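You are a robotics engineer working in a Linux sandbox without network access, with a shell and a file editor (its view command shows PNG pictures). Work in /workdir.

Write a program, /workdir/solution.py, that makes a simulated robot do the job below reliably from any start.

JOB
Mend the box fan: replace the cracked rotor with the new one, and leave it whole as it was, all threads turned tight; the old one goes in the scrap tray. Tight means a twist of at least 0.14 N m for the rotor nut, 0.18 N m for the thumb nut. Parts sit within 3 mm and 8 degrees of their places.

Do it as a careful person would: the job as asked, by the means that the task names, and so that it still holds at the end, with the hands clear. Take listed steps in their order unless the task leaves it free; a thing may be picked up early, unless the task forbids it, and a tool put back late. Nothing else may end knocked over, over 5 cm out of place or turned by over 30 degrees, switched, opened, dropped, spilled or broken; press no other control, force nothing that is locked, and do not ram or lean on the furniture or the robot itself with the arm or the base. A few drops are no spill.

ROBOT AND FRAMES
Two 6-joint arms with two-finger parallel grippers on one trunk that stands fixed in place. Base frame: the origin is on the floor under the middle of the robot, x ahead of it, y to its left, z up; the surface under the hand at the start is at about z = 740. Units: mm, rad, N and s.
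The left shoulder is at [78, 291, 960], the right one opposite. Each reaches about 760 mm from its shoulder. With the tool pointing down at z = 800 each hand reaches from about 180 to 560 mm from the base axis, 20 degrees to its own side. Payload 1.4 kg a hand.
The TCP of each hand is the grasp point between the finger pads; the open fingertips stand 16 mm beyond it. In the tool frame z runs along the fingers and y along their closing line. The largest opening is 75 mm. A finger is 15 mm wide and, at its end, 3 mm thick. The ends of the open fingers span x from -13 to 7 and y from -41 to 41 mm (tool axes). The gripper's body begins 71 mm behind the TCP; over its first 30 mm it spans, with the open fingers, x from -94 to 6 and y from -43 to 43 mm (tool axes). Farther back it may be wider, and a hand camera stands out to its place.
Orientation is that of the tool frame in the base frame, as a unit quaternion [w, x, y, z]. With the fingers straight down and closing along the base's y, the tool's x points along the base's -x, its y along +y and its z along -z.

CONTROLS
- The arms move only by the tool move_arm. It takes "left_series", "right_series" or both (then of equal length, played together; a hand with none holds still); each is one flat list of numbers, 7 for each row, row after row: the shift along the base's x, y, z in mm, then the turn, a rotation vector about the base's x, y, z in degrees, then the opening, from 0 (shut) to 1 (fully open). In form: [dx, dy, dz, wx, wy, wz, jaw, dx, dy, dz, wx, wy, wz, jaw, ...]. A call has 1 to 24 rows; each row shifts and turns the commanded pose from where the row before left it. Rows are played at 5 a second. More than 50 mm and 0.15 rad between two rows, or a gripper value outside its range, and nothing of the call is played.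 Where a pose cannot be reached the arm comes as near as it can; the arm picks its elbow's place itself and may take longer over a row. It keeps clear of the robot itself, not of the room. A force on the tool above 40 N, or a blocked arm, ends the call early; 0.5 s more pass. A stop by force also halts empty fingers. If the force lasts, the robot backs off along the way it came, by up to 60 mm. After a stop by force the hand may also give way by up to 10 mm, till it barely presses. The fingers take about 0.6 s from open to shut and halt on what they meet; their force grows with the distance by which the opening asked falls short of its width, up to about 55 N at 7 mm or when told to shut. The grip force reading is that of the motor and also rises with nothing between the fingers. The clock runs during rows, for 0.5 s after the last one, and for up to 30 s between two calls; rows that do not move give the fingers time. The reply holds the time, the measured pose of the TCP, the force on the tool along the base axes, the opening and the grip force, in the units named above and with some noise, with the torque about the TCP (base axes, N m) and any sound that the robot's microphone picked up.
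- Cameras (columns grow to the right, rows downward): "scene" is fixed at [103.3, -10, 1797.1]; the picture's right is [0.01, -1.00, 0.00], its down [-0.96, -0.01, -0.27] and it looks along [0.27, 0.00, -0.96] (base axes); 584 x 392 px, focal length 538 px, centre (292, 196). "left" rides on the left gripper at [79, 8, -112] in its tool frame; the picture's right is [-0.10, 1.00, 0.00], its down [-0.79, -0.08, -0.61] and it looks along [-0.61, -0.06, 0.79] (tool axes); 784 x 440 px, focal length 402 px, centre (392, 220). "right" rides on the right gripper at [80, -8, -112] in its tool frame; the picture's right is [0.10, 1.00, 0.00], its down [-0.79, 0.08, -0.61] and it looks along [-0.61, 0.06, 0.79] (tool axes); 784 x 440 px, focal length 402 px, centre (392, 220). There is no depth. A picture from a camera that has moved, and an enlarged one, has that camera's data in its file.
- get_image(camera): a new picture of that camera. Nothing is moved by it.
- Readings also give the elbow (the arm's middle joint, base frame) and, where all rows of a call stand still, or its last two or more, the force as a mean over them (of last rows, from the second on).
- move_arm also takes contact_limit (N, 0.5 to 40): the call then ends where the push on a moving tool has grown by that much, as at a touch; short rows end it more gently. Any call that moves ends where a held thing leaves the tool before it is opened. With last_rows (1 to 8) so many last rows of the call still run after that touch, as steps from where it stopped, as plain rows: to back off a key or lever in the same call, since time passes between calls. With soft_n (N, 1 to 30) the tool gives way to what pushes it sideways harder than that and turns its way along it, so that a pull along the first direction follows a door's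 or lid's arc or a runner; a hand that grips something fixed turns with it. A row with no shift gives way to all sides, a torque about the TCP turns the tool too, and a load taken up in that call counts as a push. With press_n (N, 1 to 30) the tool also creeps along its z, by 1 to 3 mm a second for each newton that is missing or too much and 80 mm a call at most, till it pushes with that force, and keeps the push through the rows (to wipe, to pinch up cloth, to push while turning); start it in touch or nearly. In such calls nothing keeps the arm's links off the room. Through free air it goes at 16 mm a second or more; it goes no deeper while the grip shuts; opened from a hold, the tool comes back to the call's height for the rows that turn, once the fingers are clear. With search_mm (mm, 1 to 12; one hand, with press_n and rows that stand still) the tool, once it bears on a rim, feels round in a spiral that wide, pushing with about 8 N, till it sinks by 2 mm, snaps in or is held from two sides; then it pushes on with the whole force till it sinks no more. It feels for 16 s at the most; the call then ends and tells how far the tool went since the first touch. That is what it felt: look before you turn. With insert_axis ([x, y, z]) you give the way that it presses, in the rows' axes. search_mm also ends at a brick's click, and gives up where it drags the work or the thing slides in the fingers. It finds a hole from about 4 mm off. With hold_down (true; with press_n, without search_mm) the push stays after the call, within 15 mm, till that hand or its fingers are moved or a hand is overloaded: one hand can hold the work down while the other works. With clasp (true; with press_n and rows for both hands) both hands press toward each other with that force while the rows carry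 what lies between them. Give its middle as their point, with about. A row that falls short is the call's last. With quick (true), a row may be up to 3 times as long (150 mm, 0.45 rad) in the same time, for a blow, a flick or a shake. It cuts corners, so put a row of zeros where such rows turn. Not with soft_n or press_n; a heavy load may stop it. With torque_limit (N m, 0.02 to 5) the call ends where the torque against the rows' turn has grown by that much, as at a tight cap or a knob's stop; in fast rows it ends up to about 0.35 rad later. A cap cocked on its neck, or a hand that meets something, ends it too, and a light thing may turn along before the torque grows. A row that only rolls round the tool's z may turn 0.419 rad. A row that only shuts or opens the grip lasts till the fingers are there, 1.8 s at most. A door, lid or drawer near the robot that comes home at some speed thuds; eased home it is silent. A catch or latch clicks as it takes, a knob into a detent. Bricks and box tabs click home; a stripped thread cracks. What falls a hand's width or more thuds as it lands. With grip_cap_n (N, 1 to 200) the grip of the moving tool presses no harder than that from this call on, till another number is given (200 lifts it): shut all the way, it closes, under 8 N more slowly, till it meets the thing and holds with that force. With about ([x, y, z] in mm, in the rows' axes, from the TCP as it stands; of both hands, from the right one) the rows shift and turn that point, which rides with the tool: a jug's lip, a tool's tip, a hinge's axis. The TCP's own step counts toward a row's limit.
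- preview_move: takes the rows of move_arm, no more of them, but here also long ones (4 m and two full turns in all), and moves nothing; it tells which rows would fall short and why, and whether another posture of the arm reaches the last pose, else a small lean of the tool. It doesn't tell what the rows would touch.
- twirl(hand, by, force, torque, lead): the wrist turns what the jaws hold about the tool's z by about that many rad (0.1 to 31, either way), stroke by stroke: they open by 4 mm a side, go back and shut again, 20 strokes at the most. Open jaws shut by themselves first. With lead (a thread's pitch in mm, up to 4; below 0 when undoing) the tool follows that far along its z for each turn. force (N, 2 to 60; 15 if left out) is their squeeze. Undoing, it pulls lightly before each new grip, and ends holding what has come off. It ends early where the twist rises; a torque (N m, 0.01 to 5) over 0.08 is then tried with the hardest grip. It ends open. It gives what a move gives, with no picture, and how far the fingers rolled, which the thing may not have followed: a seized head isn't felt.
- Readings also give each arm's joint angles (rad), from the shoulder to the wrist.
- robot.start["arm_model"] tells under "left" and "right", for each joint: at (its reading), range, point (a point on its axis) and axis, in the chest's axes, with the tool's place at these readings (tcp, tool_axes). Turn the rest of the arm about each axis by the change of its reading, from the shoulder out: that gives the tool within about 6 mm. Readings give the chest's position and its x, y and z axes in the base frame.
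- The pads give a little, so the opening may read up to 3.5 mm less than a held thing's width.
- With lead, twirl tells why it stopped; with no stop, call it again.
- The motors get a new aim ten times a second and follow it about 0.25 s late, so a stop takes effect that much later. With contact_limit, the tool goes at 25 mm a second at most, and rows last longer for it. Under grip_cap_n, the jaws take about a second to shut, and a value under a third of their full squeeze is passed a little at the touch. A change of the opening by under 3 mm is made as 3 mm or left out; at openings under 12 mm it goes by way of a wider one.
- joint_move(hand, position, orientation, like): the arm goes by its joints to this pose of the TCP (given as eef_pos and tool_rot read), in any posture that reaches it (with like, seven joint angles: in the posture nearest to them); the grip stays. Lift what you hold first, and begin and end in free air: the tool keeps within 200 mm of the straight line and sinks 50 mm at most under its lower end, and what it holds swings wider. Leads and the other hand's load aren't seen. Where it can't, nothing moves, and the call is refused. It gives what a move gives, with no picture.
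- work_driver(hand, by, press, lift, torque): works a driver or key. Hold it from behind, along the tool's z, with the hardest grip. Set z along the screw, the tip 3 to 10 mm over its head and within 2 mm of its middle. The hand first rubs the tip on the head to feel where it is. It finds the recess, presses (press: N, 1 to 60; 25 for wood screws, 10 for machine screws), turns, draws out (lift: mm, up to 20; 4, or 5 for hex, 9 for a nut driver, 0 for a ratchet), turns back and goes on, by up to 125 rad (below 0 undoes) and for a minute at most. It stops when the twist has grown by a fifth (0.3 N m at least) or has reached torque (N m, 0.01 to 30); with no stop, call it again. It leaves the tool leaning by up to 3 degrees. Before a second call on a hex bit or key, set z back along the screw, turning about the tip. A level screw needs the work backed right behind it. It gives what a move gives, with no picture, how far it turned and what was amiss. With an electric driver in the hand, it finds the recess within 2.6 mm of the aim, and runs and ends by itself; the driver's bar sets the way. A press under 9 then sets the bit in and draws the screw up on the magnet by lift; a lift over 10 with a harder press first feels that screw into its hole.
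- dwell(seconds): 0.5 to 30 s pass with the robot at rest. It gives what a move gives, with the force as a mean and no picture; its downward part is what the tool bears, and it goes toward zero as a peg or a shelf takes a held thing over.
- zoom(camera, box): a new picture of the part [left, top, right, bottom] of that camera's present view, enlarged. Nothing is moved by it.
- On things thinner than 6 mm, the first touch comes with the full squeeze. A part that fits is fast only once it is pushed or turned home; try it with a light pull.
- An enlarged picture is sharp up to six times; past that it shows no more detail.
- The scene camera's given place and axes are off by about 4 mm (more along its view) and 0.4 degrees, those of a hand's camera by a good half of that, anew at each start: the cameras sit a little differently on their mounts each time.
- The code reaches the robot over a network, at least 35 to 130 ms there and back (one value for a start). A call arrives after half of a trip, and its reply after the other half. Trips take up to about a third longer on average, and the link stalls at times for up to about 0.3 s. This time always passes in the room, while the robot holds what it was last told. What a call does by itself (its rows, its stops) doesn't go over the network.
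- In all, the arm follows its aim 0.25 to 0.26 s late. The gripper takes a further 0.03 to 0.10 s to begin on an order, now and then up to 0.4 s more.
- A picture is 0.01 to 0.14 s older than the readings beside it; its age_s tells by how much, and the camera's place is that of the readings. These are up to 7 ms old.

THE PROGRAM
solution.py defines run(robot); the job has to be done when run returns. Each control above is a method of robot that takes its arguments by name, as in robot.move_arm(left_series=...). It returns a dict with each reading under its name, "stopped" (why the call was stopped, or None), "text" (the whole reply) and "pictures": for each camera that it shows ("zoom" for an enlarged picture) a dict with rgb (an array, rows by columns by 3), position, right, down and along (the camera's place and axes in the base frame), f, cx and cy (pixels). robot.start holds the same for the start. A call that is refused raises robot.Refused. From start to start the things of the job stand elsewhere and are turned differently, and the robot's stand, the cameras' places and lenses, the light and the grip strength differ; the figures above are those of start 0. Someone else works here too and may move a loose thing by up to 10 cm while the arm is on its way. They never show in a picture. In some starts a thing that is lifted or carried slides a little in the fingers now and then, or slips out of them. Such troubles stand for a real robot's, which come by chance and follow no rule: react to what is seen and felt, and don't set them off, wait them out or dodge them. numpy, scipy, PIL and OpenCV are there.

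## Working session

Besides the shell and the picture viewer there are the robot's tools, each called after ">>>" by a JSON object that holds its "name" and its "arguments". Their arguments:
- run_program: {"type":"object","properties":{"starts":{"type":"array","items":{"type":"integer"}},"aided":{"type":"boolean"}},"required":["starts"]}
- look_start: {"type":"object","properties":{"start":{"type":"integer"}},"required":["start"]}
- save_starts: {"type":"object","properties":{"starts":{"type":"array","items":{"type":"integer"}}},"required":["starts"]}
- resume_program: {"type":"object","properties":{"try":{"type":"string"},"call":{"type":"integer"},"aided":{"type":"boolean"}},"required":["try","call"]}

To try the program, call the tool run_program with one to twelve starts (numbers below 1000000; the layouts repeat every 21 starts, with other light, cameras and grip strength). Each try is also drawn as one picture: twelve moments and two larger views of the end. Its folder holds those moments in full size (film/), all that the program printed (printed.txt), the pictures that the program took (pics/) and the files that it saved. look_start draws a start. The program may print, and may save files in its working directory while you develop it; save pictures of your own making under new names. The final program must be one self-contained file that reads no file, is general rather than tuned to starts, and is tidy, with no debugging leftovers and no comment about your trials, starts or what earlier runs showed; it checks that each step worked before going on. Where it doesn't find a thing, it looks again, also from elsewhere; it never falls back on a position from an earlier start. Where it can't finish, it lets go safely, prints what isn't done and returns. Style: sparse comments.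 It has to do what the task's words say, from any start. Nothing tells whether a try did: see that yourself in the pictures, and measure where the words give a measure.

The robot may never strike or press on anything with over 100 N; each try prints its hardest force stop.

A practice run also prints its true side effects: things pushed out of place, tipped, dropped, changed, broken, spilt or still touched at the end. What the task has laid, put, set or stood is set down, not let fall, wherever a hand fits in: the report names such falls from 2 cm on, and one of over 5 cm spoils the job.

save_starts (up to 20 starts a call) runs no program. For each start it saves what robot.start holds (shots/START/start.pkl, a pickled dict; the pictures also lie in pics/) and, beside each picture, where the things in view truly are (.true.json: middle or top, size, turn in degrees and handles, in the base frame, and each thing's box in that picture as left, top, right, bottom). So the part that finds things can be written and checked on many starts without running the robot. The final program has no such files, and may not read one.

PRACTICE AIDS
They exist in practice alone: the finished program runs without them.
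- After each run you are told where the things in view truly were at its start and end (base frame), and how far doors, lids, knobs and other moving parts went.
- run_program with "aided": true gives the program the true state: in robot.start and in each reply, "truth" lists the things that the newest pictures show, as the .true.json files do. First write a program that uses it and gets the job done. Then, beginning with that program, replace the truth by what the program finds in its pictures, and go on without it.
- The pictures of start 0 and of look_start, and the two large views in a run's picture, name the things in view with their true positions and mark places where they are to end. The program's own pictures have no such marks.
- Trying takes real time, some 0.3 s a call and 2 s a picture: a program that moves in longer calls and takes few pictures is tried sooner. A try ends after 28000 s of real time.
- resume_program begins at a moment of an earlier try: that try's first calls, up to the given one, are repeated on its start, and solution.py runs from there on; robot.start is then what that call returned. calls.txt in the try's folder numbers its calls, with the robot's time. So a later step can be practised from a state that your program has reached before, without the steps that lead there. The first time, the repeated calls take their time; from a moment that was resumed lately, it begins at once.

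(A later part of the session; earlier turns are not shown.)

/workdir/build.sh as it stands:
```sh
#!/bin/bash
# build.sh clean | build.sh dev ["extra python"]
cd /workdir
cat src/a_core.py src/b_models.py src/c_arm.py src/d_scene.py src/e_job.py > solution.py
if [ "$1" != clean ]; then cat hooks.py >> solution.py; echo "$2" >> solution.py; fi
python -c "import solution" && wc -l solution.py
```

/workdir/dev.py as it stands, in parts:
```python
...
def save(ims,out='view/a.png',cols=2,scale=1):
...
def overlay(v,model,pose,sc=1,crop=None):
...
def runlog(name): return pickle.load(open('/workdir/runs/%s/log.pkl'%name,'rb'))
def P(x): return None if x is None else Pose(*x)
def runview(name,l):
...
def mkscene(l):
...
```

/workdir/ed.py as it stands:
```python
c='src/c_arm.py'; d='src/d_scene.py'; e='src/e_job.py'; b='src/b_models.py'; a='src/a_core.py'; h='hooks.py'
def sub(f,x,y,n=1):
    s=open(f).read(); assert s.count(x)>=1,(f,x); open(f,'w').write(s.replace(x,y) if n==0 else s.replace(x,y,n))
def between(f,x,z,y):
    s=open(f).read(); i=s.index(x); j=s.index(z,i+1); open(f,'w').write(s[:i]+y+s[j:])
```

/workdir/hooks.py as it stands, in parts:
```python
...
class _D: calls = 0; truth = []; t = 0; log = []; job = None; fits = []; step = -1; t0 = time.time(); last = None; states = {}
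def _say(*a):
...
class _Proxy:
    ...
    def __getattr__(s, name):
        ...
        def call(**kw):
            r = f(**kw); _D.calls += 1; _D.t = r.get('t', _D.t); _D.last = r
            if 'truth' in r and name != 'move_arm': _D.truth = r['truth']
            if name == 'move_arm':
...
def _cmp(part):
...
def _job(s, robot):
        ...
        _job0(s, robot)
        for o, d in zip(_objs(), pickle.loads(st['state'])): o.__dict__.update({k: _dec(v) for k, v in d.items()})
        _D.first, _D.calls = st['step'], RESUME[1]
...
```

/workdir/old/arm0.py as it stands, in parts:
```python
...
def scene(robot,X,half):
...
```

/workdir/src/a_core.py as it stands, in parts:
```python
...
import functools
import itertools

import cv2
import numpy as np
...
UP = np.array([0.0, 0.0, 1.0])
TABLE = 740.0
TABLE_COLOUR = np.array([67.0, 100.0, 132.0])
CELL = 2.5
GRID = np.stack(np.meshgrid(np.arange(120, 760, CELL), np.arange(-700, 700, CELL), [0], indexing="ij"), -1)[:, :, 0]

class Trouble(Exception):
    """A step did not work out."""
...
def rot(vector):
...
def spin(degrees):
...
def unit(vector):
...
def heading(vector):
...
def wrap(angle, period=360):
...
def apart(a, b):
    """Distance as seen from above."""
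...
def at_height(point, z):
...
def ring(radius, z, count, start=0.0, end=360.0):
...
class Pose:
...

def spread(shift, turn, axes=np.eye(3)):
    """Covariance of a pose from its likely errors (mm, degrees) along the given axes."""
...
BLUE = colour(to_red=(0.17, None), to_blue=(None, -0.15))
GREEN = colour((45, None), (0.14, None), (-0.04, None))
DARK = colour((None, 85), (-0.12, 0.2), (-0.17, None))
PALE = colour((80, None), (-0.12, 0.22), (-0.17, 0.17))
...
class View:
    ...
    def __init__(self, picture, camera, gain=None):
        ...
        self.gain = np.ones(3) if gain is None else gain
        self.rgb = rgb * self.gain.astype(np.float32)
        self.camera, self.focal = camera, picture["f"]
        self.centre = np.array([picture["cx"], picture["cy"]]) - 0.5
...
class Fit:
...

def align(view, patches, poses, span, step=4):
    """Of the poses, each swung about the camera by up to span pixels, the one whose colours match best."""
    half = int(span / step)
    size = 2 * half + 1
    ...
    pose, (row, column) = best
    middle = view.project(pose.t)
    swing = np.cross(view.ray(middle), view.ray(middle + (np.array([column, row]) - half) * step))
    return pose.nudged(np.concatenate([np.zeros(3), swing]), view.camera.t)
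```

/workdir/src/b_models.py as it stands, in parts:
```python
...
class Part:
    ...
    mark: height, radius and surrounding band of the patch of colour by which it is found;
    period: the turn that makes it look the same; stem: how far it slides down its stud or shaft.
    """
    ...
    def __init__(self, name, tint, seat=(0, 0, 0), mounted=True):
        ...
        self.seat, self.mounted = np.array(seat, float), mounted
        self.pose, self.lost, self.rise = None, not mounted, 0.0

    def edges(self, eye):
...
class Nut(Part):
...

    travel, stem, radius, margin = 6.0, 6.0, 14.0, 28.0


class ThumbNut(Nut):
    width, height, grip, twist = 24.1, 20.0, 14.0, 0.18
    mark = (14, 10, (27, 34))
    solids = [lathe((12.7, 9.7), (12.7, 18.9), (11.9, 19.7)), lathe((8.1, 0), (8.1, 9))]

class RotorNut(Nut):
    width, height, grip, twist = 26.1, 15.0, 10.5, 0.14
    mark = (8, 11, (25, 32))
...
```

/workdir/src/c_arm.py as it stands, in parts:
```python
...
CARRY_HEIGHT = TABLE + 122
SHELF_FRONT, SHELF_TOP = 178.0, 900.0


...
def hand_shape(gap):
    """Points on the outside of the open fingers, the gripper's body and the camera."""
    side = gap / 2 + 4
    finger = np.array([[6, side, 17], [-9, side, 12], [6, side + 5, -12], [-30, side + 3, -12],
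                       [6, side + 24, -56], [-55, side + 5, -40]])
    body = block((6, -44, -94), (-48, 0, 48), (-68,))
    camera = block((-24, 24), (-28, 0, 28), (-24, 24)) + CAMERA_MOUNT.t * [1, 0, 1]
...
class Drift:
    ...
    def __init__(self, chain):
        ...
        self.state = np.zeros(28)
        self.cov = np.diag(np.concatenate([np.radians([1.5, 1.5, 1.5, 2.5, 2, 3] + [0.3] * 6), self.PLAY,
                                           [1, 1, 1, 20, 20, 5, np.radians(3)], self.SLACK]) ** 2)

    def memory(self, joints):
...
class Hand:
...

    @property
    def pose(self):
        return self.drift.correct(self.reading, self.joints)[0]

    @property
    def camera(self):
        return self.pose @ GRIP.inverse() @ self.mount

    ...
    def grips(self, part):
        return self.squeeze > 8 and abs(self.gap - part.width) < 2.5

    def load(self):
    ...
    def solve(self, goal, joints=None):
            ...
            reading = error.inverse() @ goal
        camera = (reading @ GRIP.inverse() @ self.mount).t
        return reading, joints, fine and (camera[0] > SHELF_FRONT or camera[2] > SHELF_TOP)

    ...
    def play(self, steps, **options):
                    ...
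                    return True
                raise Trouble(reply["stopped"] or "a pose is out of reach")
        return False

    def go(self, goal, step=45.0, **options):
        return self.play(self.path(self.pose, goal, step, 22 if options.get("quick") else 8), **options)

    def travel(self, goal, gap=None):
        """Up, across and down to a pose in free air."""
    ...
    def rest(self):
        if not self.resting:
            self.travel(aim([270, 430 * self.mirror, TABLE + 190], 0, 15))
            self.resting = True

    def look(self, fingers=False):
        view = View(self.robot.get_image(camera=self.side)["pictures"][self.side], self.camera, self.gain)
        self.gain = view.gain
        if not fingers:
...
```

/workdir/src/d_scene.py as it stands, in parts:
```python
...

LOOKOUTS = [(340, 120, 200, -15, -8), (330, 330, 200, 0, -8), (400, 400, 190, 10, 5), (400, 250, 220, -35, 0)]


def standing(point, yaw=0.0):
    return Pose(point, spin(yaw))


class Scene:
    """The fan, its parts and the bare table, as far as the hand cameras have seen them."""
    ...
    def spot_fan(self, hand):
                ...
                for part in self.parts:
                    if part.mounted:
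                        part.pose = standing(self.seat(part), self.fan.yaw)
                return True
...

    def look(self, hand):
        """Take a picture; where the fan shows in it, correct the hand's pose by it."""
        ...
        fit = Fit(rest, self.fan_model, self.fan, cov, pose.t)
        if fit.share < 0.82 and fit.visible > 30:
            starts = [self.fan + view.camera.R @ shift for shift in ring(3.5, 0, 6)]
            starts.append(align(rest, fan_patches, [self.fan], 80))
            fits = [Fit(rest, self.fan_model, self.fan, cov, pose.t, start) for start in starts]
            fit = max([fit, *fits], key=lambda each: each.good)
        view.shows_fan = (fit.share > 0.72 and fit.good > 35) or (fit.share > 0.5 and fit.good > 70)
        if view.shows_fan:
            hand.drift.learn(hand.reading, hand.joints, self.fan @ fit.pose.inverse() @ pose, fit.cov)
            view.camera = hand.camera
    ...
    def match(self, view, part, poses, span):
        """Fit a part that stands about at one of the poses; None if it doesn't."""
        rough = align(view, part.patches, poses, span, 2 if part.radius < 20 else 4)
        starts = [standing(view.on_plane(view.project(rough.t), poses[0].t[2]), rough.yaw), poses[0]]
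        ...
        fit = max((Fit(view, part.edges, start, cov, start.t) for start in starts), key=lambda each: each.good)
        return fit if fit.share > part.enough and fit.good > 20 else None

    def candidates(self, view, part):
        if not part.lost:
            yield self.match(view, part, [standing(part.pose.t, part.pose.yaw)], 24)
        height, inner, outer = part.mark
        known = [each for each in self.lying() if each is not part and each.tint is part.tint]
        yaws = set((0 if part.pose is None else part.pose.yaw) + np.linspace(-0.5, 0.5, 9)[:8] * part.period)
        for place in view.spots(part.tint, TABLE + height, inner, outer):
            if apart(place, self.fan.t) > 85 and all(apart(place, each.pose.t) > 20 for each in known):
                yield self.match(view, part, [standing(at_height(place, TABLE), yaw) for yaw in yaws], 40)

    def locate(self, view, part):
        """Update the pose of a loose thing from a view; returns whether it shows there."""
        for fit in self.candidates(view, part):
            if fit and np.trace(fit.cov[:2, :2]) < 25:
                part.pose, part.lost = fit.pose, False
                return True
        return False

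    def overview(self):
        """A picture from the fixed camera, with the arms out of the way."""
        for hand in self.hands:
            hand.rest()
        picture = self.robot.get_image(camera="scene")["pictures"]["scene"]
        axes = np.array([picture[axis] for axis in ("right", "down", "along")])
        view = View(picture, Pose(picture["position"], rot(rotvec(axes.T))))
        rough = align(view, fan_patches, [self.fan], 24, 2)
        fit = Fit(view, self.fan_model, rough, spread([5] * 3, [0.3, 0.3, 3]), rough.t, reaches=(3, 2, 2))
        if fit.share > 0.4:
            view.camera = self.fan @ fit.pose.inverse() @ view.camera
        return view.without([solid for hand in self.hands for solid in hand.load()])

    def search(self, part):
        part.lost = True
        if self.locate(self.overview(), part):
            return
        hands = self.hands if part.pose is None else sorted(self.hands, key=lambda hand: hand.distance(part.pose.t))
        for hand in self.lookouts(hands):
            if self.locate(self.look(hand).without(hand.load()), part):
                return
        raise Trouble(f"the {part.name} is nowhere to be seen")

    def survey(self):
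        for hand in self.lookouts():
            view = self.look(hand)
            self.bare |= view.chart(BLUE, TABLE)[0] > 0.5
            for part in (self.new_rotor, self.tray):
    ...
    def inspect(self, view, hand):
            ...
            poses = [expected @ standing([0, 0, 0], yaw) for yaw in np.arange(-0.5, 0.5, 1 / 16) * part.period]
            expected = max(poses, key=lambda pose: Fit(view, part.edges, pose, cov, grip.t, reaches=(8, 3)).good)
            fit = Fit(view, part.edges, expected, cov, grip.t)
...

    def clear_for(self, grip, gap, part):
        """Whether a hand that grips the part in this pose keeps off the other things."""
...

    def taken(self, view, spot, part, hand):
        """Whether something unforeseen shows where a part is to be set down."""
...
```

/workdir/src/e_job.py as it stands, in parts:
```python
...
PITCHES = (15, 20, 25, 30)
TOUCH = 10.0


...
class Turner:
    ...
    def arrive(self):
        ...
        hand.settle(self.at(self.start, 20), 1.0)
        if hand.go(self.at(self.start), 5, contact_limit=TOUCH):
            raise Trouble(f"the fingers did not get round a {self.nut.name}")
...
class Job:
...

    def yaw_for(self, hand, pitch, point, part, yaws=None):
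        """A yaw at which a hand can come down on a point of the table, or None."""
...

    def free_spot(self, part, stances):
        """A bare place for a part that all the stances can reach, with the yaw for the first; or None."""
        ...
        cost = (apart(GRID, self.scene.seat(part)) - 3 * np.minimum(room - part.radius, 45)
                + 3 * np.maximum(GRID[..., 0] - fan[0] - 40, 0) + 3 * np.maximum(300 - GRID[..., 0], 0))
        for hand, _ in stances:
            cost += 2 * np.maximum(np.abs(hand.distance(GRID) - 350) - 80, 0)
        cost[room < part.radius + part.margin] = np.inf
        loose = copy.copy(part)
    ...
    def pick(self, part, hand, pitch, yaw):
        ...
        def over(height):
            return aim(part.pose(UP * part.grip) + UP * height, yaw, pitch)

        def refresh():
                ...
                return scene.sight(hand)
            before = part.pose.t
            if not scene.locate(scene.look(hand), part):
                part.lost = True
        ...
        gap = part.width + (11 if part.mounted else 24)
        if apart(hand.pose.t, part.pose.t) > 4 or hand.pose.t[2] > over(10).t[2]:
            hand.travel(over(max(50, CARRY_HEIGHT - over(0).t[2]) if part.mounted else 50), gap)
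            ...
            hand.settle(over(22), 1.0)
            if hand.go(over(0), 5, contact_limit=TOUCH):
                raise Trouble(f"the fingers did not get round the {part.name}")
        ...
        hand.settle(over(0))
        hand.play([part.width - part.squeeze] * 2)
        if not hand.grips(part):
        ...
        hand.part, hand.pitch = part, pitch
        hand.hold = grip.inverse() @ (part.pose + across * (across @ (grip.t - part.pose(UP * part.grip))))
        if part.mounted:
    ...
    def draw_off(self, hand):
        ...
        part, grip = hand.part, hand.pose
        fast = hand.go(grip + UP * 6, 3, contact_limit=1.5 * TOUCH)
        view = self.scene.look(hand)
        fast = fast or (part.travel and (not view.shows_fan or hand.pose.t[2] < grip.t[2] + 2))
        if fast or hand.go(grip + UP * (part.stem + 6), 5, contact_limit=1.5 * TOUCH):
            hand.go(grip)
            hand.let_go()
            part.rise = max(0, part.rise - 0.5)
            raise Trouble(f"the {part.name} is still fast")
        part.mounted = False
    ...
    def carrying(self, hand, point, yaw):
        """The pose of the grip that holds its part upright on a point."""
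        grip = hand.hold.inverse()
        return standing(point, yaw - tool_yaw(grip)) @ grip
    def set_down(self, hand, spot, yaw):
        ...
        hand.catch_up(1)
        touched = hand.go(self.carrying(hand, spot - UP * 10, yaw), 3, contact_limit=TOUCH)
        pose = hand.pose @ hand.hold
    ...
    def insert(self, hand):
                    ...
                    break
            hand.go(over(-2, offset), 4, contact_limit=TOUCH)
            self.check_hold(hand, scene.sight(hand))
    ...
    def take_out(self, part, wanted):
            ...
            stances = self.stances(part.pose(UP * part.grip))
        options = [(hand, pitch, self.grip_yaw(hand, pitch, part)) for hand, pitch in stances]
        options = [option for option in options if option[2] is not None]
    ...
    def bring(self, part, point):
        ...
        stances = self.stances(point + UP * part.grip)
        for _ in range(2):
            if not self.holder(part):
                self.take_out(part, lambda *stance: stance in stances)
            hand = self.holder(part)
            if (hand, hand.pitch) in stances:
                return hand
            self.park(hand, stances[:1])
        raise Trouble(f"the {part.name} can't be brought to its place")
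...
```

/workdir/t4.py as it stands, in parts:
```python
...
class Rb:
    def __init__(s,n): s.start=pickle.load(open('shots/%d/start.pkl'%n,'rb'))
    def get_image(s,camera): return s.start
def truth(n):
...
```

View /workdir/view/a.png

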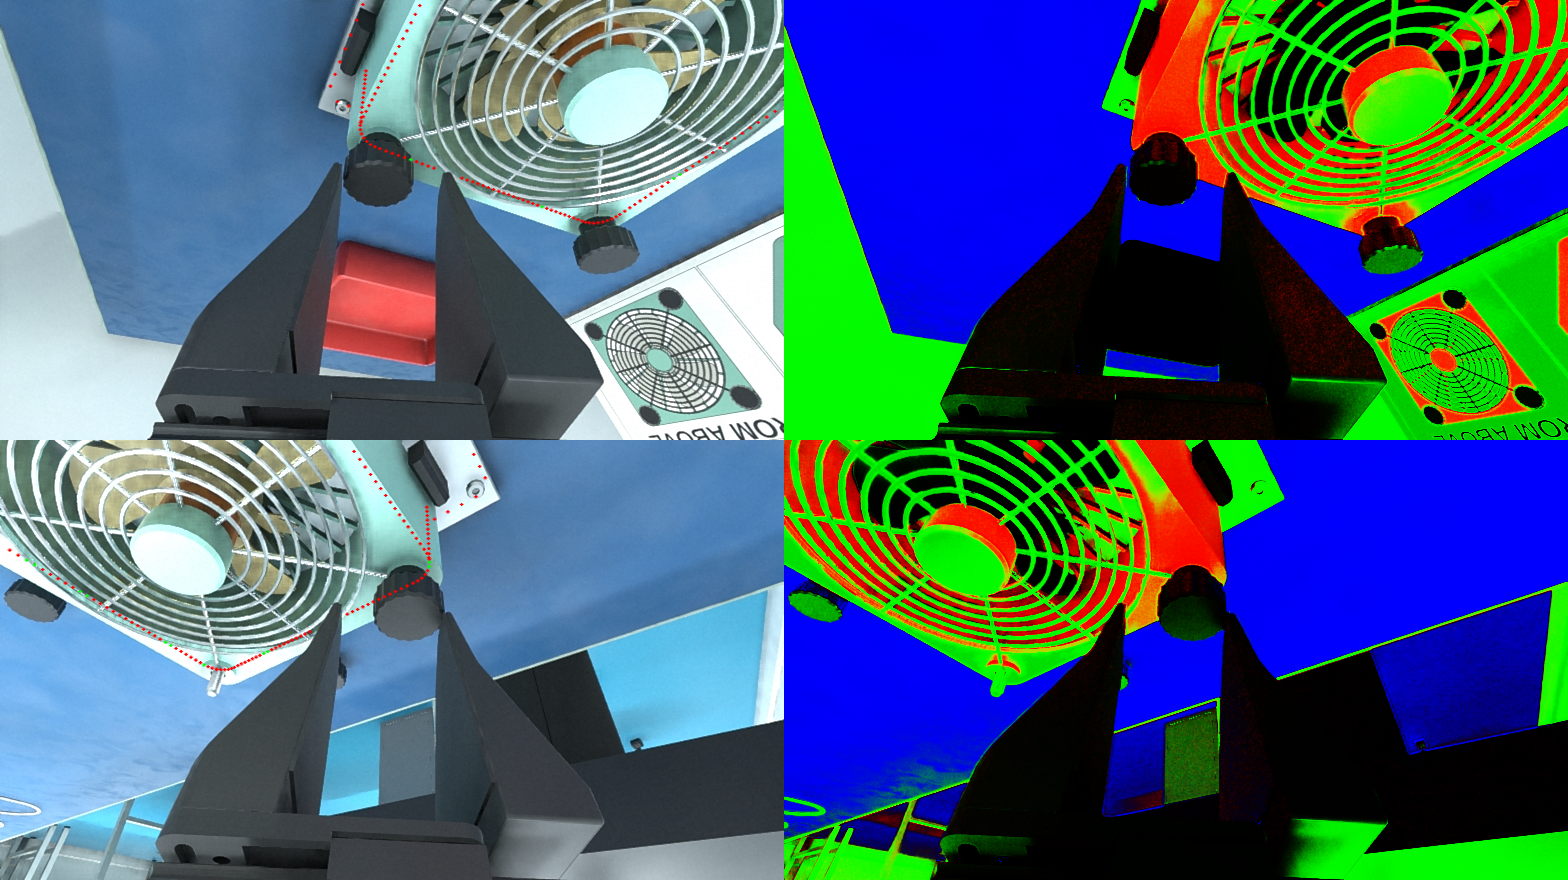

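```bash
cd /workdir && cat > t11.py <<'E'
from dev import *
rows=[]; nut=[]
for name in ('024_start21','024_start23','024_start28','024_start29','024_start32','024_start33','024_start22'):
    L=[l for l in runlog(name) if l['shows']]
    for l in L[::(1 if '32' in name else 5)]:
        v=runview(name,l); S=mkscene(l)
        pts=np.vstack([o*67.5+np.cross(UP,o)*np.linspace(-42,42,9)[:,None]+UP*CASE_TOP for o in SIDES])
        vv=v.without([n.pose(s) for n in S.thumb_nuts if n.mounted for s in n.solids])
        uv=v.project(S.fan(pts)); ok=vv.sample(vv.clear,uv)>.99
        raw=v.sample(cv2.blur(v.raw.astype(np.float32),(3,3)),uv)[ok]; bal=raw*v.gain
        if l['part'] is None:
            for r,b in zip(raw,bal): rows.append([*r,*tones(b)])
        for n in S.thumb_nuts:
            if n.mounted or (not n.lost and l['part'] is None):
                uv=v.project(n.pose(ring(8,19.7,6))); ok=v.sample(v.clear,uv)>.99
                if ok.all(): b=v.sample(v.rgb,uv).mean(0); nut.append(tones(b))
R=np.array(rows)
for a in range(100,260,8):
    k=(R[:,1]>=a)&(R[:,1]<a+8)
    if k.sum()>5: print(a,k.sum(),'to_red',np.percentile(R[k,4],[5,25,50,95]),'to_blue',np.percentile(R[k,5],[5,50,95]))
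N=np.array(nut); print(np.percentile(N,[1,10,50,90,97,99],axis=0))
E
python t11.py
```

```text
100 30 to_red [0.12 0.24 0.27 0.31] to_blue [0.07 0.1  0.13]
108 35 to_red [0.14 0.25 0.28 0.31] to_blue [0.05 0.11 0.12]
116 43 to_red [0.14 0.24 0.27 0.32] to_blue [0.07 0.1  0.13]
124 51 to_red [0.15 0.24 0.27 0.31] to_blue [0.06 0.1  0.12]
132 80 to_red [0.15 0.23 0.26 0.32] to_blue [0.06 0.1  0.12]
140 109 to_red [0.17 0.23 0.25 0.31] to_blue [0.06 0.09 0.11]
148 155 to_red [0.19 0.24 0.25 0.3 ] to_blue [0.07 0.1  0.12]
156 197 to_red [0.18 0.24 0.25 0.3 ] to_blue [0.06 0.1  0.12]
164 185 to_red [0.16 0.22 0.25 0.31] to_blue [0.05 0.09 0.12]
172 236 to_red [0.18 0.23 0.25 0.29] to_blue [0.06 0.09 0.11]
180 242 to_red [0.18 0.22 0.24 0.3 ] to_blue [0.05 0.09 0.11]
188 248 to_red [0.16 0.22 0.24 0.29] to_blue [0.04 0.09 0.11]
196 254 to_red [0.17 0.22 0.24 0.29] to_blue [0.04 0.09 0.11]
204 187 to_red [0.11 0.21 0.24 0.29] to_blue [0.03 0.08 0.1 ]
212 175 to_red [0.15 0.21 0.23 0.28] to_blue [0.03 0.07 0.1 ]
220 162 to_red [0.13 0.2  0.23 0.27] to_blue [0.02 0.06 0.09]
228 189 to_red [0.12 0.19 0.22 0.27] to_blue [0.   0.05 0.09]
236 156 to_red [0.12 0.17 0.19 0.27] to_blue [-0.01  0.04  0.08]
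244 86 to_red [0.12 0.15 0.2  0.29] to_blue [-0.    0.06  0.08]
252 180 to_red [0.06 0.11 0.16 0.25] to_blue [-0.03  0.04  0.07]
[[ 25.77  -0.04  -0.08]
 [ 34.39  -0.01  -0.03]
 [ 65.06   0.02  -0.  ]
 [ 82.72   0.07   0.03]
 [ 96.85   0.1    0.05]
 [111.73   0.22   0.07]]
```

```bash
cd /workdir && python - <<'E'
from ed import *
sub(a,'''        self.rgb = rgb * self.gain.astype(np.float32)
''','''        glare = above(np.minimum(rgb[..., 1], rgb[..., 2] + 8), 238, 4)[..., None]
        self.rgb = ((1 - glare) * rgb * self.gain + glare * rgb[..., 1:2] * self.gain[1] * GLARE_HUE).astype(np.float32)
''')
sub(a,'''TABLE_COLOUR = np.array([67.0, 100.0, 132.0])
''','''TABLE_COLOUR = np.array([67.0, 100.0, 132.0])
GLARE_HUE = np.array([0.83, 1.0, 0.96])  # what is overexposed passes for both green and pale
''')
sub(a,"DARK = colour((None, 85)","DARK = colour((None, 102)")
sub(a,"GREEN = colour(","TABLE_TOP = colour(to_red=(0.17, 0.8), to_blue=(None, -0.15))\nGREEN = colour(")
E
cat > t12.py <<'E'
from dev import *
name=sys.argv[1]; L=runlog(name); ims=[]
for l in L:
    if l['side']!=sys.argv[2]: continue
    v=runview(name,l); S=mkscene(l); pose=P(l['pose'])
    hidden=[nut.pose(solid) for nut in S.thumb_nuts if nut.mounted for solid in nut.solids]
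    if l['part'] is not None: hidden+=[(pose@P(l['hold']))(s) for s in S.parts[l['part']].solids]
    rest=v.without(hidden); cov=spread([6]*3,[1.5]*3)
    starts=[S.fan,align(rest,fan_patches,[S.fan],80)]+[S.fan+v.camera.R@s for s in ring(7,0,6)]
    fits=[Fit(rest,S.fan_model,S.fan,cov,pose.t,s,reaches=(12,8,5,3,2,2)) for s in starts]
    f=max(fits,key=lambda f:f.good); seen=S.fan@f.pose.inverse()@pose; d=pose.step_to(seen,seen.t)
    print(l['call'],l['shows'],f.good,f.visible,[x.good for x in fits],d[:3],np.degrees(d[3:]))
    if f.share<0.75: ims.append(overlay(rest,S.fan_model,f.pose))
if ims: save(ims[:6],cols=2)
E
python t12.py 024_start32 right
```

```text
5 True 144 175 [144, 144, 144, 144, 144, 144, 144, 144] [ 5.84  6.63 -3.75] [-1.12  0.92 -0.41]
17 True 169 178 [169, 169, 169, 169, 169, 169, 169, 169] [ 3.83  5.42 -6.11] [-1.28  0.34 -0.17]
19 True 109 109 [109, 109, 109, 109, 109, 109, 109, 109] [ 4.29  6.25 -1.51] [-0.58  0.6   0.19]
21 False 0 3 [0, 0, 0, 0, 0, 0, 0, 0] [ 0. -0.  0.] [ 0. -0. -0.]
23 False 116 157 [116, 116, 116, 116, 115, 116, 116, 116] [ 1.02  2.14 -1.6 ] [ 0.1   0.55 -0.03]
151 True 188 206 [188, 188, 188, 188, 188, 134, 136, 135] [ 2.71  4.88 -7.57] [-1.25  0.27 -0.07]
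154 False 94 103 [36, 94, 60, 65, 42, 31, 41, 30] [ 3.81  4.16 -7.3 ] [-1.19  0.43  0.17]
156 False 84 91 [38, 84, 28, 53, 69, 34, 41, 18] [ 3.92  3.58 -8.24] [-1.1   0.17 -0.03]
162 False 85 90 [47, 85, 31, 85, 40, 21, 27, 44] [ 1.24  5.64 -7.25] [-0.81  0.49  0.5 ]
166 False 78 82 [42, 78, 29, 44, 69, 27, 40, 35] [ 3.67  2.01 -8.25] [-1.11  0.51  0.17]
170 False 77 81 [40, 76, 28, 77, 72, 28, 42, 17] [ 3.79  1.64 -7.76] [-1.4   0.33  0.18]
174 False 79 83 [39, 79, 32, 45, 73, 33, 40, 18] [ 4.25  1.98 -7.47] [-1.4   0.44  0.3 ]
176 True 173 197 [173, 172, 113, 113, 173, 146, 128, 132] [ 2.66  3.98 -6.82] [-1.27  0.15 -0.16]
182 False 177 196 [177, 177, 176, 177, 177, 127, 74, 130] [  3.14   4.19 -10.69] [-0.67 -0.15 -0.11]
192 True 186 204 [186, 186, 113, 186, 186, 138, 132, 129] [ 2.93  4.77 -7.57] [-1.3   0.45 -0.07]
195 False 94 102 [34, 94, 62, 61, 39, 20, 33, 22] [ 2.86  5.76 -7.14] [-1.35  0.41  0.19]
197 False 85 91 [31, 85, 29, 53, 70, 38, 32, 35] [ 4.78  4.4  -7.7 ] [-1.34  0.39 -0.12]
202 False 66 85 [39, 45, 29, 45, 66, 28, 38, 22] [ 4.26  3.84 -5.14] [-0.81  0.35  0.03]
204 True 161 179 [124, 161, 98, 98, 123, 123, 124, 125] [ 2.87  4.35 -6.65] [-1.22  0.14 -0.22]
209 False 174 196 [173, 173, 174, 173, 173, 136, 78, 129] [  2.38   4.09 -10.79] [-0.39 -0.33 -0.17]
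219 True 184 202 [184, 183, 183, 183, 184, 128, 133, 133] [ 2.86  4.7  -7.61] [-1.35  0.41 -0.2 ]
222 False 90 102 [34, 90, 90, 60, 41, 21, 35, 21] [ 2.86  5.88 -6.83] [-1.15  0.37  0.17]
224 False 86 92 [35, 86, 33, 86, 86, 27, 35, 30] [ 3.47  5.75 -7.14] [-1.32  0.31 -0.13]
232 False 82 85 [41, 82, 31, 45, 64, 30, 43, 21] [ 3.92  3.42 -7.18] [-0.98  0.2  -0.26]
234 False 147 159 [107, 147, 71, 71, 147, 112, 101, 71] [ 0.91  5.41 -7.43] [-1.42  0.08 -0.44]
242 True 189 204 [189, 188, 189, 188, 189, 135, 136, 134] [ 2.61  4.46 -7.17] [-1.31  0.23 -0.31]
245 False 66 105 [34, 66, 64, 65, 40, 24, 36, 35] [ 4.11 -0.95 -4.48] [-0.42 -0.04 -0.5 ]
247 False 86 92 [34, 86, 31, 56, 86, 33, 38, 32] [ 4.44  3.22 -7.28] [-1.08  0.09 -0.21]
251 False 78 82 [38, 78, 30, 45, 78, 34, 40, 29] [ 4.2   3.18 -6.68] [-1.08  0.14 -0.  ]
253 True 171 190 [171, 169, 104, 104, 131, 131, 129, 130] [ 2.82  4.28 -6.53] [-1.28  0.07 -0.21]
257 True 180 197 [180, 180, 113, 113, 92, 147, 140, 139] [ 2.9   4.42 -6.64] [-1.3   0.14 -0.22]
259 True 183 197 [183, 183, 111, 110, 85, 136, 132, 132] [ 2.77  4.24 -6.76] [-1.31  0.12 -0.21]
262 False 119 137 [109, 109, 50, 119, 109, 109, 85, 74] [ 3.69  3.91 -4.81] [-1.43  0.17  0.07]
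264 False 39 42 [39, 39, 39, 39, 39, 39, 39, 39] [ 0.69  1.52 -2.95] [-0.65  0.45  0.  ]
269 False 188 216 [188, 188, 100, 188, 117, 75, 81, 55] [ -2.92   2.3  -11.49] [-1.62  1.23 -0.18]
276 False 184 215 [184, 184, 184, 184, 114, 82, 81, 50] [-0.21  2.05 -9.88] [-1.19  0.82 -0.28]
282 False 185 215 [185, 185, 185, 185, 114, 75, 79, 49] [-0.15  2.24 -9.09] [-1.26  0.67 -0.31]
288 False 189 219 [189, 189, 108, 189, 119, 76, 77, 56] [ -0.83   2.73 -10.28] [-1.28  0.82 -0.3 ]
294 False 187 216 [187, 187, 187, 187, 116, 78, 79, 52] [ -0.13   1.93 -10.  ] [-1.27  0.83 -0.36]
300 False 187 216 [187, 187, 187, 187, 111, 78, 77, 57] [ 0.06  2.02 -9.52] [-1.21  0.75 -0.3 ]
```

View /workdir/view/a.png

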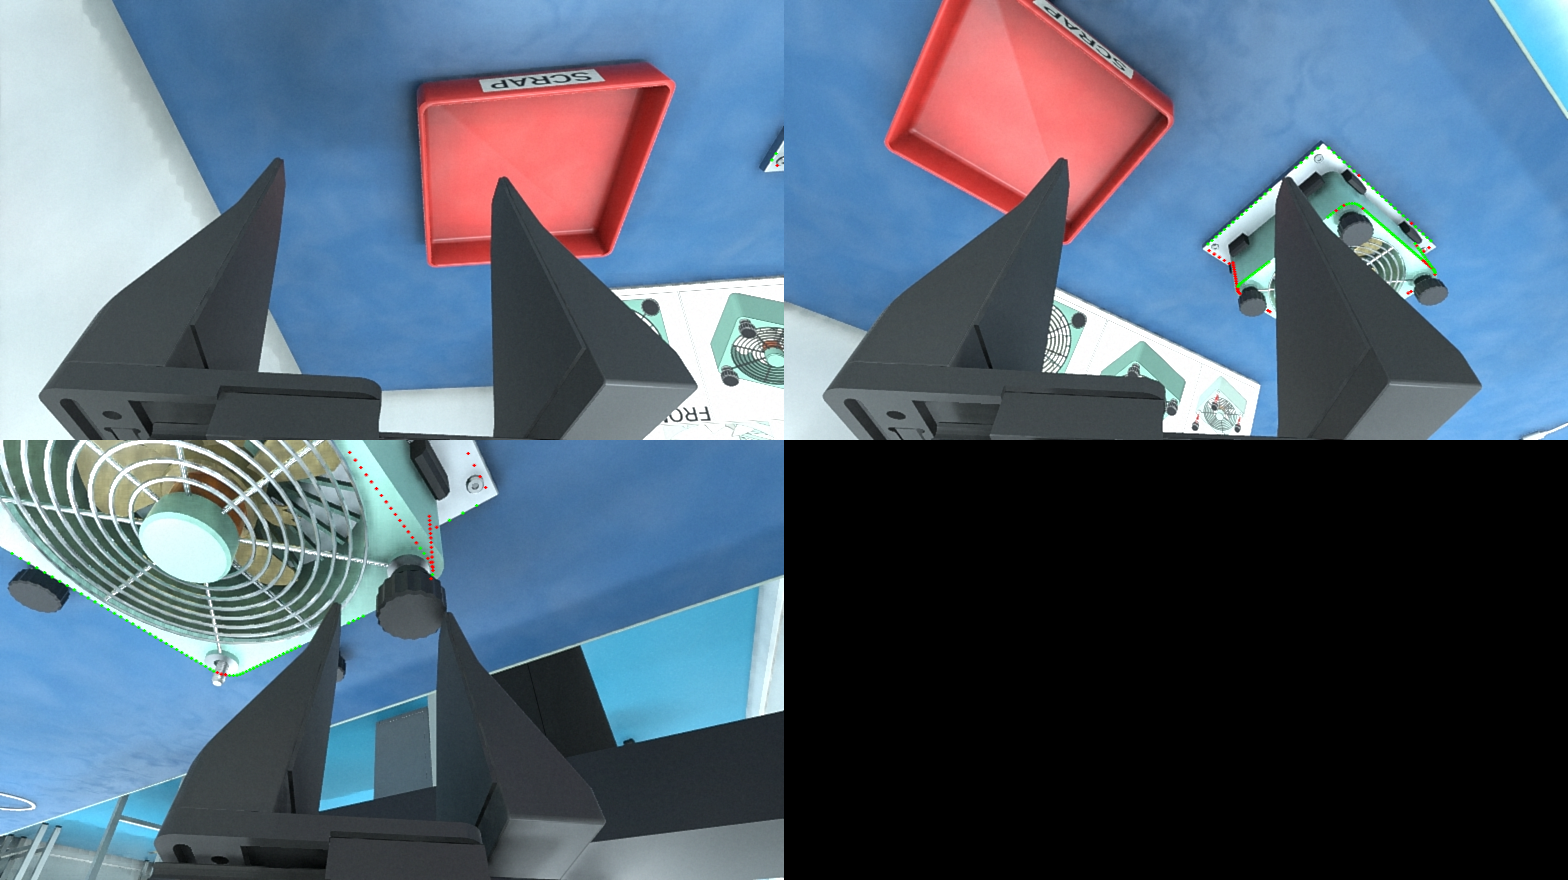

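```bash
cd /workdir && python - <<'E'
from ed import *
# ---- align
between(a,'def align(','    half = int(span','''def align(view, patches, poses, span, step=4, slide=False):
    """Of the poses, each swung about the camera or slid along the table by up to span pixels, the best in colour."""
''')
sub(a,'''    middle = view.project(pose.t)
    swing = np.cross(view.ray(middle), view.ray(middle + (np.array([column, row]) - half) * step))
''','''    pixel = view.project(pose.t) + (np.array([column, row]) - half) * step
    if slide:
        return Pose(view.on_plane(pixel, pose.t[2]), pose.R)
    swing = np.cross(unit(pose.t - view.camera.t), view.ray(pixel))
''')
sub(a,'''def spread(''','''def standing(point, yaw=0.0):
    return Pose(point, spin(yaw))


def spread(''')
sub(d,'''

def standing(point, yaw=0.0):
    return Pose(point, spin(yaw))
''','')
# ---- parts
sub(b,'''        self.pose, self.lost, self.rise = None, not mounted, 0.0
''','''        self.pose, self.lost, self.toppled, self.rise = None, not mounted, False, 0.0

    @property
    def handle(self):
        point = self.pose(UP * self.grip)
        return at_height(point, self.lowest(self.pose) + 15) if self.toppled else point

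    def lowest(self, pose):
        return pose(np.vstack(self.solids))[:, 2].min()

    def rests(self, place):
        """The ways in which it may lie at a place of the table."""
        yaws = (0 if self.pose is None else self.pose.yaw) + np.arange(-4, 4) / 8 * self.period
        return [standing(at_height(place, TABLE), yaw) for yaw in yaws]
''')
sub(b,'''    travel, stem, radius, margin = 6.0, 6.0, 14.0, 28.0
''','''    travel, stem, radius, margin = 6.0, 6.0, 14.0, 28.0

    def rests(self, place):
        turns = [(0, 0), (0, 180), *itertools.product(range(0, 360, 24), self.slants)]
        poses = [Pose(R=spin(yaw) @ rot([0, np.radians(tilt), 0])) for yaw, tilt in turns]
        return [pose + at_height(place - pose(UP * self.height / 2), TABLE - self.lowest(pose)) for pose in poses]
''')
sub(b,"width, height, grip, twist = 24.1, 20.0, 14.0, 0.18","width, height, grip, twist, slants = 24.1, 20.0, 14.0, 0.18, (65, 90)")
sub(b,"width, height, grip, twist = 26.1, 15.0, 10.5, 0.14","width, height, grip, twist, slants = 26.1, 15.0, 10.5, 0.14, (90,)")
sub(b,"    period: the turn that makes it look the same; stem: how far it slides down its stud or shaft.","    period: the turn that makes it look the same; stem: how far it slides down its stud or shaft;\n    slants: the tilts at which it can lie on its side.")
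# ---- arm
sub(c,"SHELF_FRONT, SHELF_TOP = 178.0, 900.0\n","CAMERA_LEAST_X, CAMERA_LEAST_RADIUS = 178.0, 150.0\nTOUCH = 10.0\n")
sub(e,"TOUCH = 10.0\n","LEANS = (38, 32, 26)\n")
sub(c,"fine and (camera[0] > SHELF_FRONT or camera[2] > SHELF_TOP)","fine and camera[0] > CAMERA_LEAST_X and self.distance(camera) > CAMERA_LEAST_RADIUS")
between(c,"    side = gap / 2 + 4\n","    body = block","""    front, back = [[6, 3, 17], [6, 8, -12], [6, 26, -56]], [[-9, 3, 12], [-30, 6, -12], [-55, 8, -40]]
    finger = np.vstack([np.linspace(a, b, 9) for edge in (front, back) for a, b in zip(edge, edge[1:])])
    finger = np.vstack([finger, finger * [1, 0, 1]]) + [0, gap / 2, 0]
""")
sub(c,"body = block((6, -44, -94), (-48, 0, 48), (-68,))","body = block(np.linspace(-94, 6, 6), np.linspace(-48, 48, 6), (-68,))")
sub(c,'''        self.cov = np.diag(np.concatenate([np.radians([1.5, 1.5, 1.5, 2.5, 2, 3] + [0.3] * 6), self.PLAY,
                                           [1, 1, 1, 20, 20, 5, np.radians(3)], self.SLACK]) ** 2)
''','''        self.cov = self.first_cov = np.diag(np.concatenate([
            np.radians([1.5, 1.5, 1.5, 2.5, 2, 3] + [0.3] * 6), self.PLAY,
            [1, 1, 1, 20, 20, 5, np.radians(3)], self.SLACK]) ** 2)

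    def doubt(self):
        self.cov = self.cov + 0.15 * self.first_cov
''')
sub(c,'''        return self.squeeze > 8 and abs(self.gap - part.width) < 2.5
''','''        return self.squeeze > 8 and part.width + 2.5 > self.gap > (part.height - 4 if part.toppled else part.width - 2.5)
''')
sub(c,'''                raise Trouble(reply["stopped"] or "a pose is out of reach")
''','''                raise Trouble(reply["stopped"] or "a pose is out of reach")
            if re.search(self.side + r" [a-z ]*leant", reply["text"]):
                raise Trouble(f"the {self.side} arm touches something")
''')
sub(a,"import itertools\n","import itertools\nimport re\n")
sub(c,'''    def travel(self, goal, gap=None):''','''    def feel(self, goal, step, limit=TOUCH):
        """Go gently; returns whether something stopped the tool. Friction fakes a touch, but not twice in a place."""
        stops = []
        while self.go(goal, step, contact_limit=limit):
            stops.append(self.pose.t)
            if len(stops) > 5 or len(stops) > 1 and np.linalg.norm(stops[-1] - stops[-2]) < 1.5:
                return True
        return False

    def travel(self, goal, gap=None):''')
sub(c,"self.travel(aim([270, 430 * self.mirror, TABLE + 190], 0, 15))","self.travel(aim([330, 335 * self.mirror, TABLE + 270], 0, 15))")
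sub(c,'''    def look(self, fingers=False):
''','''    def look(self, fingers=False):
        self.read(self.robot.dwell(seconds=0.5))
''')
# ---- scene
sub(d,"(400, 400, 190, 10, 5)","(400, 360, 200, 15, 5)")
between(d,"        if fit.share < 0.82 and fit.visible > 30:","        if view.shows_fan:",'''        if fit.share < 0.82 and fit.visible > 30:
            far = self.hunt(rest, cov + spread([6] * 3, [1.5] * 3), pose.t)
            fit = best([fit, Fit(rest, self.fan_model, self.fan, cov, pose.t, far.pose)])
            if far.share > 0.75 and far.good > max(60, 1.1 * fit.good):
                hand.drift.doubt()
                fit = far
        view.shows_fan = (fit.share > 0.72 and fit.good > 35) or (fit.share > 0.55 and fit.good > 70)
''')
sub(d,'''    def look(self, hand):''','''    def hunt(self, view, cov, pivot):
        """Fit the fan from starts all round the expected pose."""
        def fit_from(start):
            return Fit(view, self.fan_model, self.fan, cov, pivot, start, (12, 8, 5, 3, 2, 2))

        fit = best(map(fit_from, (self.fan, align(view, fan_patches, [self.fan], 80))))
        for radius in (7, 3.5):
            if fit.share < 0.85:
                fit = best([fit, *(fit_from(fit.pose + view.camera.R @ shift) for shift in ring(radius, 0, 6))])
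        return fit

    def look(self, hand):''')
sub(a,'''def align(''','''def best(fits):
    return max(fits, key=lambda fit: fit.good)


def align(''')
between(d,"        rough = align(view, part.patches, poses","        return fit if fit.share",'''        rough = align(view, part.patches, poses, span, 2 if part.radius < 20 else 4, slide=True)
        cov = spread([6, 6, 2.5], [0.7, 0.7, 6 if part.period or rough.tilt > 30 else 0.1])
        fit = best(Fit(view, part.edges, start, cov, start.t) for start in (rough, poses[0]))
''')
between(d,"    def candidates(","    def overview(",'''    def candidates(self, view, part):
        if not part.lost:
            yield self.match(view, part, [part.pose if part.toppled else standing(part.pose.t, part.pose.yaw)], 24)
        height, inner, outer = part.mark
        known = [each for each in self.lying() if each is not part and each.tint is part.tint]
        for place in view.without([self.fan(FAN_SOLID)]).spots(part.tint, TABLE + height, inner, outer):
            if all(apart(place, each.pose.t) > 20 for each in known):
                yield self.match(view, part, part.rests(place), 40)

    def locate(self, view, part):
        """Update the pose of a loose thing from a view; returns whether it shows there."""
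        for fit in self.candidates(view, part):
            if fit and np.trace(fit.cov[:2, :2]) < 25:
                part.pose, part.lost, part.toppled = fit.pose, False, fit.pose.tilt > 30
                return True
        return False

    def examine(self, nut):
        """Tell from three sides how a nut lies; returns whether it is there at all."""
        place = nut.pose(UP * nut.height / 2)
        hand = min(self.hands, key=lambda each: each.distance(place))
        self.alone(hand)
        poses = [aim(at_height(place, CARRY_HEIGHT) - 70 * spin(yaw)[:, 0], yaw, 25)
                 for yaw in hand.bearing(place) + np.arange(-90, 91, 15)]
        poses = [pose for pose in poses if hand.solve(pose)[2]
                 and not covered(place[None], self.fan(CASE_SOLID), hand.eye(pose).t, 15)[0]] or [hand.pose]
        views = []
        for index in sorted({0, len(poses) // 2, len(poses) - 1}):
            hand.travel(poses[index])
            views.append(self.look(hand))
        guesses = [[fit for view in views if (fit := self.match(view, nut, [rest], 24))] for rest in nut.rests(place)]
        fits = max(guesses, key=lambda fits: sum(fit.share + 0.02 * (fit.pose.tilt < 30) for fit in fits))
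        nut.lost = 2 * len(fits) < len(views)
        if not nut.lost:
            nut.pose = best(fits).pose
            nut.toppled = nut.pose.tilt > 30
        return not nut.lost

''')
between(d,"    def search(","    def survey(",'''    def glances(self, place):
        """Views in which a lost thing may show, first from over the place where it was last."""
        hands = self.hands
        if place is not None:
            hands = sorted(hands, key=lambda each: each.distance(place))
            hand, yaw = hands[0], hands[0].bearing(place)
            self.alone(hand)
            for back in (40, 110, -40):
                pose = aim(at_height(place, TABLE + 170) - back * spin(yaw)[:, 0], yaw, 5)
                if hand.solve(pose)[2]:
                    hand.travel(pose)
                    yield self.look(hand).without(hand.load())
        yield self.overview()
        for hand in self.lookouts(hands):
            yield self.look(hand).without(hand.load())

    def search(self, part):
        last, part.lost = part.pose, True
        for view in self.glances(last and last.t):
            if self.locate(view, part) and (not part.travel or self.examine(part)):
                return
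            part.pose = last
        raise Trouble(f"the {part.name} is nowhere to be seen")

''')
sub(d,"view.chart(BLUE, TABLE)[0] > 0.5","view.chart(TABLE_TOP, TABLE)[0] > 0.5")
sub(d,"expected = max(poses, key=lambda pose: Fit(view, part.edges, pose, cov, grip.t, reaches=(8, 3)).good)","expected = max(poses, key=lambda pose: Fit(view, part.edges, pose, cov, grip.t, reaches=(8, 3)).good)")
between(d,"    def clear_for(","    def taken(",'''    def clearance(self, grip, part):
        """How far a hand that opens just wide enough for the part stays from the other things."""
        points = grip(hand_shape(part.width + 10))
        local = np.abs(self.fan.inverse()(points))
        gaps = [(local - corner).max(1) for corner in ((PLATE[0], PLATE[1], 26), (CASE_HALF + 2, CASE_HALF + 2, 89))]
        for each in self.lying():
            local = each.pose.inverse()(points)
            if each is self.tray:
                gaps.append(np.maximum(np.abs(np.abs(local[:, :2]).max(1) - each.half + 2) - 3, local[:, 2] - each.height))
            elif each is not part:
                gaps.append(np.maximum(apart(local, 0) - each.radius, local[:, 2] - each.height))
        return np.min(gaps)

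''')
sub(c,'''    @property
    def camera(self):
        return self.pose @ GRIP.inverse() @ self.mount
''','''    @property
    def camera(self):
        return self.eye(self.pose)

    def eye(self, grip):
        return grip @ GRIP.inverse() @ self.mount
''')
sub(c,"camera = (reading @ GRIP.inverse() @ self.mount).t","camera = self.eye(reading).t")
# ---- job
sub(e,"if hand.go(self.at(self.start), 5, contact_limit=TOUCH):","if hand.feel(self.at(self.start), 5):")
between(e,"    def yaw_for(","    def free_spot(",'''    def yaw_for(self, hand, pitch, point, part, yaws=None, least=9.0):
        """A yaw at which a hand can come down on a point, well clear of other things if it can be; or None."""
        if yaws is None:
            yaws = hand.bearing(point) + np.array([0, 20, -20, 40, -40, 60, -60, 80, -80, 100, -100])
        room = {yaw: 12 if part.mounted else min(12, self.scene.clearance(aim(point, yaw, pitch), part))
                for yaw in yaws if abs(wrap(yaw - hand.bearing(point))) <= 115}
        ranked = sorted(room, key=room.get, reverse=True)
        return next((yaw for yaw in ranked if room[yaw] > least and hand.comes_down(aim(point, yaw, pitch))), None)

    def grip_yaw(self, hand, pitch, part):
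        fan, yaws = self.scene.fan, None
        if part is self.scene.guard:
            usual = part.pose.yaw + hand.bearing(fan.t) - fan.yaw - wrap(hand.bearing(fan.t) - fan.yaw - 45, 90)
            yaws = [usual + quarter + off for off in (0, 20, -20) for quarter in (0, 90, -90, 180)]
        elif part.mounted:
            return facing(hand, part.handle, pitch, fan)
        return self.yaw_for(hand, pitch, part.handle, part, yaws, 1)

    def righting_grips(self, nut):
        """Hand, pitch, yaw and final pitch that bring a toppled nut nearer to upright, or at least lay it better."""
        tilt, hands = nut.pose.tilt, sorted(self.hands, key=lambda hand: hand.distance(nut.handle))
        head = heading(nut.pose.R[:, 2]) + (np.array([0, 10, -10]) if tilt < 150 else np.arange(0, 360, 30))
        for lean, hand, side in itertools.product(LEANS, hands, (-1, 1)):
            yaw = self.yaw_for(hand, side * lean, nut.handle, nut, head + 90 + 90 * side, 2)
            last = -side * min(LEANS[0], tilt - lean)
            if yaw is not None and self.free_spot(nut, [(hand, last)]):
                yield hand, side * lean, yaw, last
        for hand, pitch in self.stances(nut.handle):
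            yaw = self.yaw_for(hand, pitch, nut.handle, nut, [*(head + 90), *(head - 90), *head, *(head + 180)], 1)
            if yaw is not None:
                yield hand, pitch, yaw, pitch

''')
sub(e,"+ 3 * np.maximum(300 - GRID[..., 0], 0))","+ 4 * np.maximum(330 - GRID[..., 0], 0))")
sub(e,"cost[room < part.radius + part.margin] = np.inf","cost[(room < part.radius + part.margin) | (GRID[..., 0] < 290)] = np.inf")
sub(e,"            return aim(part.pose(UP * part.grip) + UP * height, yaw, pitch)","            return aim(part.handle + UP * height, yaw, pitch)")
between(e,"            before = part.pose.t\n","        if apart(hand.pose.t, part.pose.t) > 4",'''            before, toppled = part.handle, part.toppled
            found = scene.locate(scene.look(hand), part)
            if not found or part.toppled != toppled or apart(before, part.handle) > (9 if part.travel else 25):
                part.lost = not found or bool(part.travel)
                raise Trouble(f"the {part.name} is not where it was")

        scene.alone(hand)
        gap = part.width + (11 if part.mounted else np.clip(2 * scene.clearance(over(0), part) + 4, 10, 24))
''')
sub(e,"if hand.go(over(0), 5, contact_limit=TOUCH):","if hand.feel(over(0), 5):")
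sub(e,"hand.play([part.width - part.squeeze] * 2)","hand.play([(part.height if part.toppled else part.width) - part.squeeze] * 2)")
sub(e,"(across @ (grip.t - part.pose(UP * part.grip)))","(across @ (grip.t - part.handle))")
sub(e,"fast = hand.go(grip + UP * 6, 3, contact_limit=1.5 * TOUCH)","fast = hand.feel(grip + UP * 6, 3, 1.5 * TOUCH)")
sub(e,"hand.go(grip + UP * (part.stem + 6), 5, contact_limit=1.5 * TOUCH)","hand.feel(grip + UP * (part.stem + 6), 5, 1.5 * TOUCH)")
sub(e,'''        """The pose of the grip that holds its part upright on a point."""
''','''        """The pose of the grip that holds its part on a point, upright or as nearly as the hand can lean."""
        if hand.part.toppled:
            grip = aim(point, yaw, hand.pitch)
            return grip + UP * (point[2] - hand.part.lowest(grip @ hand.hold))
''')
between(e,"        touched = hand.go(self.carrying","        hand.let_go()\n\n    def park",'''        touched = hand.feel(self.carrying(hand, spot - UP * 10, yaw), 3)
        pose = hand.pose @ hand.hold
        if touched and part.lowest(pose) > spot[2] + 9:
            raise Trouble(f"something is in the way of the {part.name}")
        part.pose = standing(at_height(pose.t, part.lowest(pose)), pose.yaw)
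''')
sub(e,"hand.go(over(-2, offset), 4, contact_limit=TOUCH)","hand.feel(over(-2, offset), 4)")
between(e,"        if part.mounted:\n            stances = self.stances(part.pose(UP","        options = [(hand, pitch, self.grip_yaw",'''        if part.lost or part.toppled:
            self.scene.search(part)
        if part.toppled:
            for hand, pitch, yaw, last in self.righting_grips(part):
                self.pick(part, hand, pitch, yaw)
                hand.pitch = last
                return
        stances = [] if part.toppled else self.stances(part.handle)
        if part.mounted and part.travel:
            stances.insert(0, self.loosen(part))
''')
sub(e,'''        for _ in range(2):
            if not self.holder(part):''','''        for _ in range(6):
            if not self.holder(part):''')
sub(e,'''            if (hand, hand.pitch) in stances:
                return hand
            self.park(hand, stances[:1])''','''            if (hand, hand.pitch) in stances and not part.toppled:
                return hand
            self.park(hand, [] if part.toppled else stances[:1])''')
E
cat >> hooks.py <<'E'
_ex0 = Scene.examine
def _ex(s, nut):
    r = _ex0(s, nut); _D.fits = []; _say('  examine', r, _cmp(nut), 'head %.0f' % heading(nut.pose.R[:, 2])); return r
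Scene.examine = _ex
E
sed -i "s/if 'truth' in r and name != 'move_arm'/if 'truth' in r and name == 'get_image'/" hooks.py
sed -i "s/for o, d in zip(_objs(), pickle.loads(st\['state'\])): o.__dict__.update/for o, d in zip(_objs(), pickle.loads(st['state'])): o.__dict__.update/" hooks.py
sed -i "s/    def get_image(s,camera): return s.start/    def get_image(s,camera): return s.start\n    def dwell(s,seconds): return s.start/" t4.py
./build.sh dev 'RESUME=("024_start23",623)'; cat t6.py | head -30
```

```text
1749 solution.py
from t4 import *
for n in (0,1,2,4,7,8,12,14,17):
    r=Rb(n); J=Job(r); S=J.scene; T=truth(n); c=np.array(T['box fan case']['centre']); S.fan=standing(at_height(c,TABLE),0)
    t=time.time(); o=[]
    for nut in [*S.thumb_nuts,S.rotor_nut]:
        u=Turner(S,nut,1); o.append('%s d%.0f p%d %.0f'%(u.hand.side[0],u.hand.distance(S.seat(nut)),u.pitch,u.span*360))
    print(n,o,'%.1f'%(time.time()-t),'rotor',[(h.side[0],p) for h,p in J.stances(S.fan(UP*44))],'tray',[(h.side[0],p) for h,p in J.stances(c*[1,1,0]+[60,-300,766])])
```

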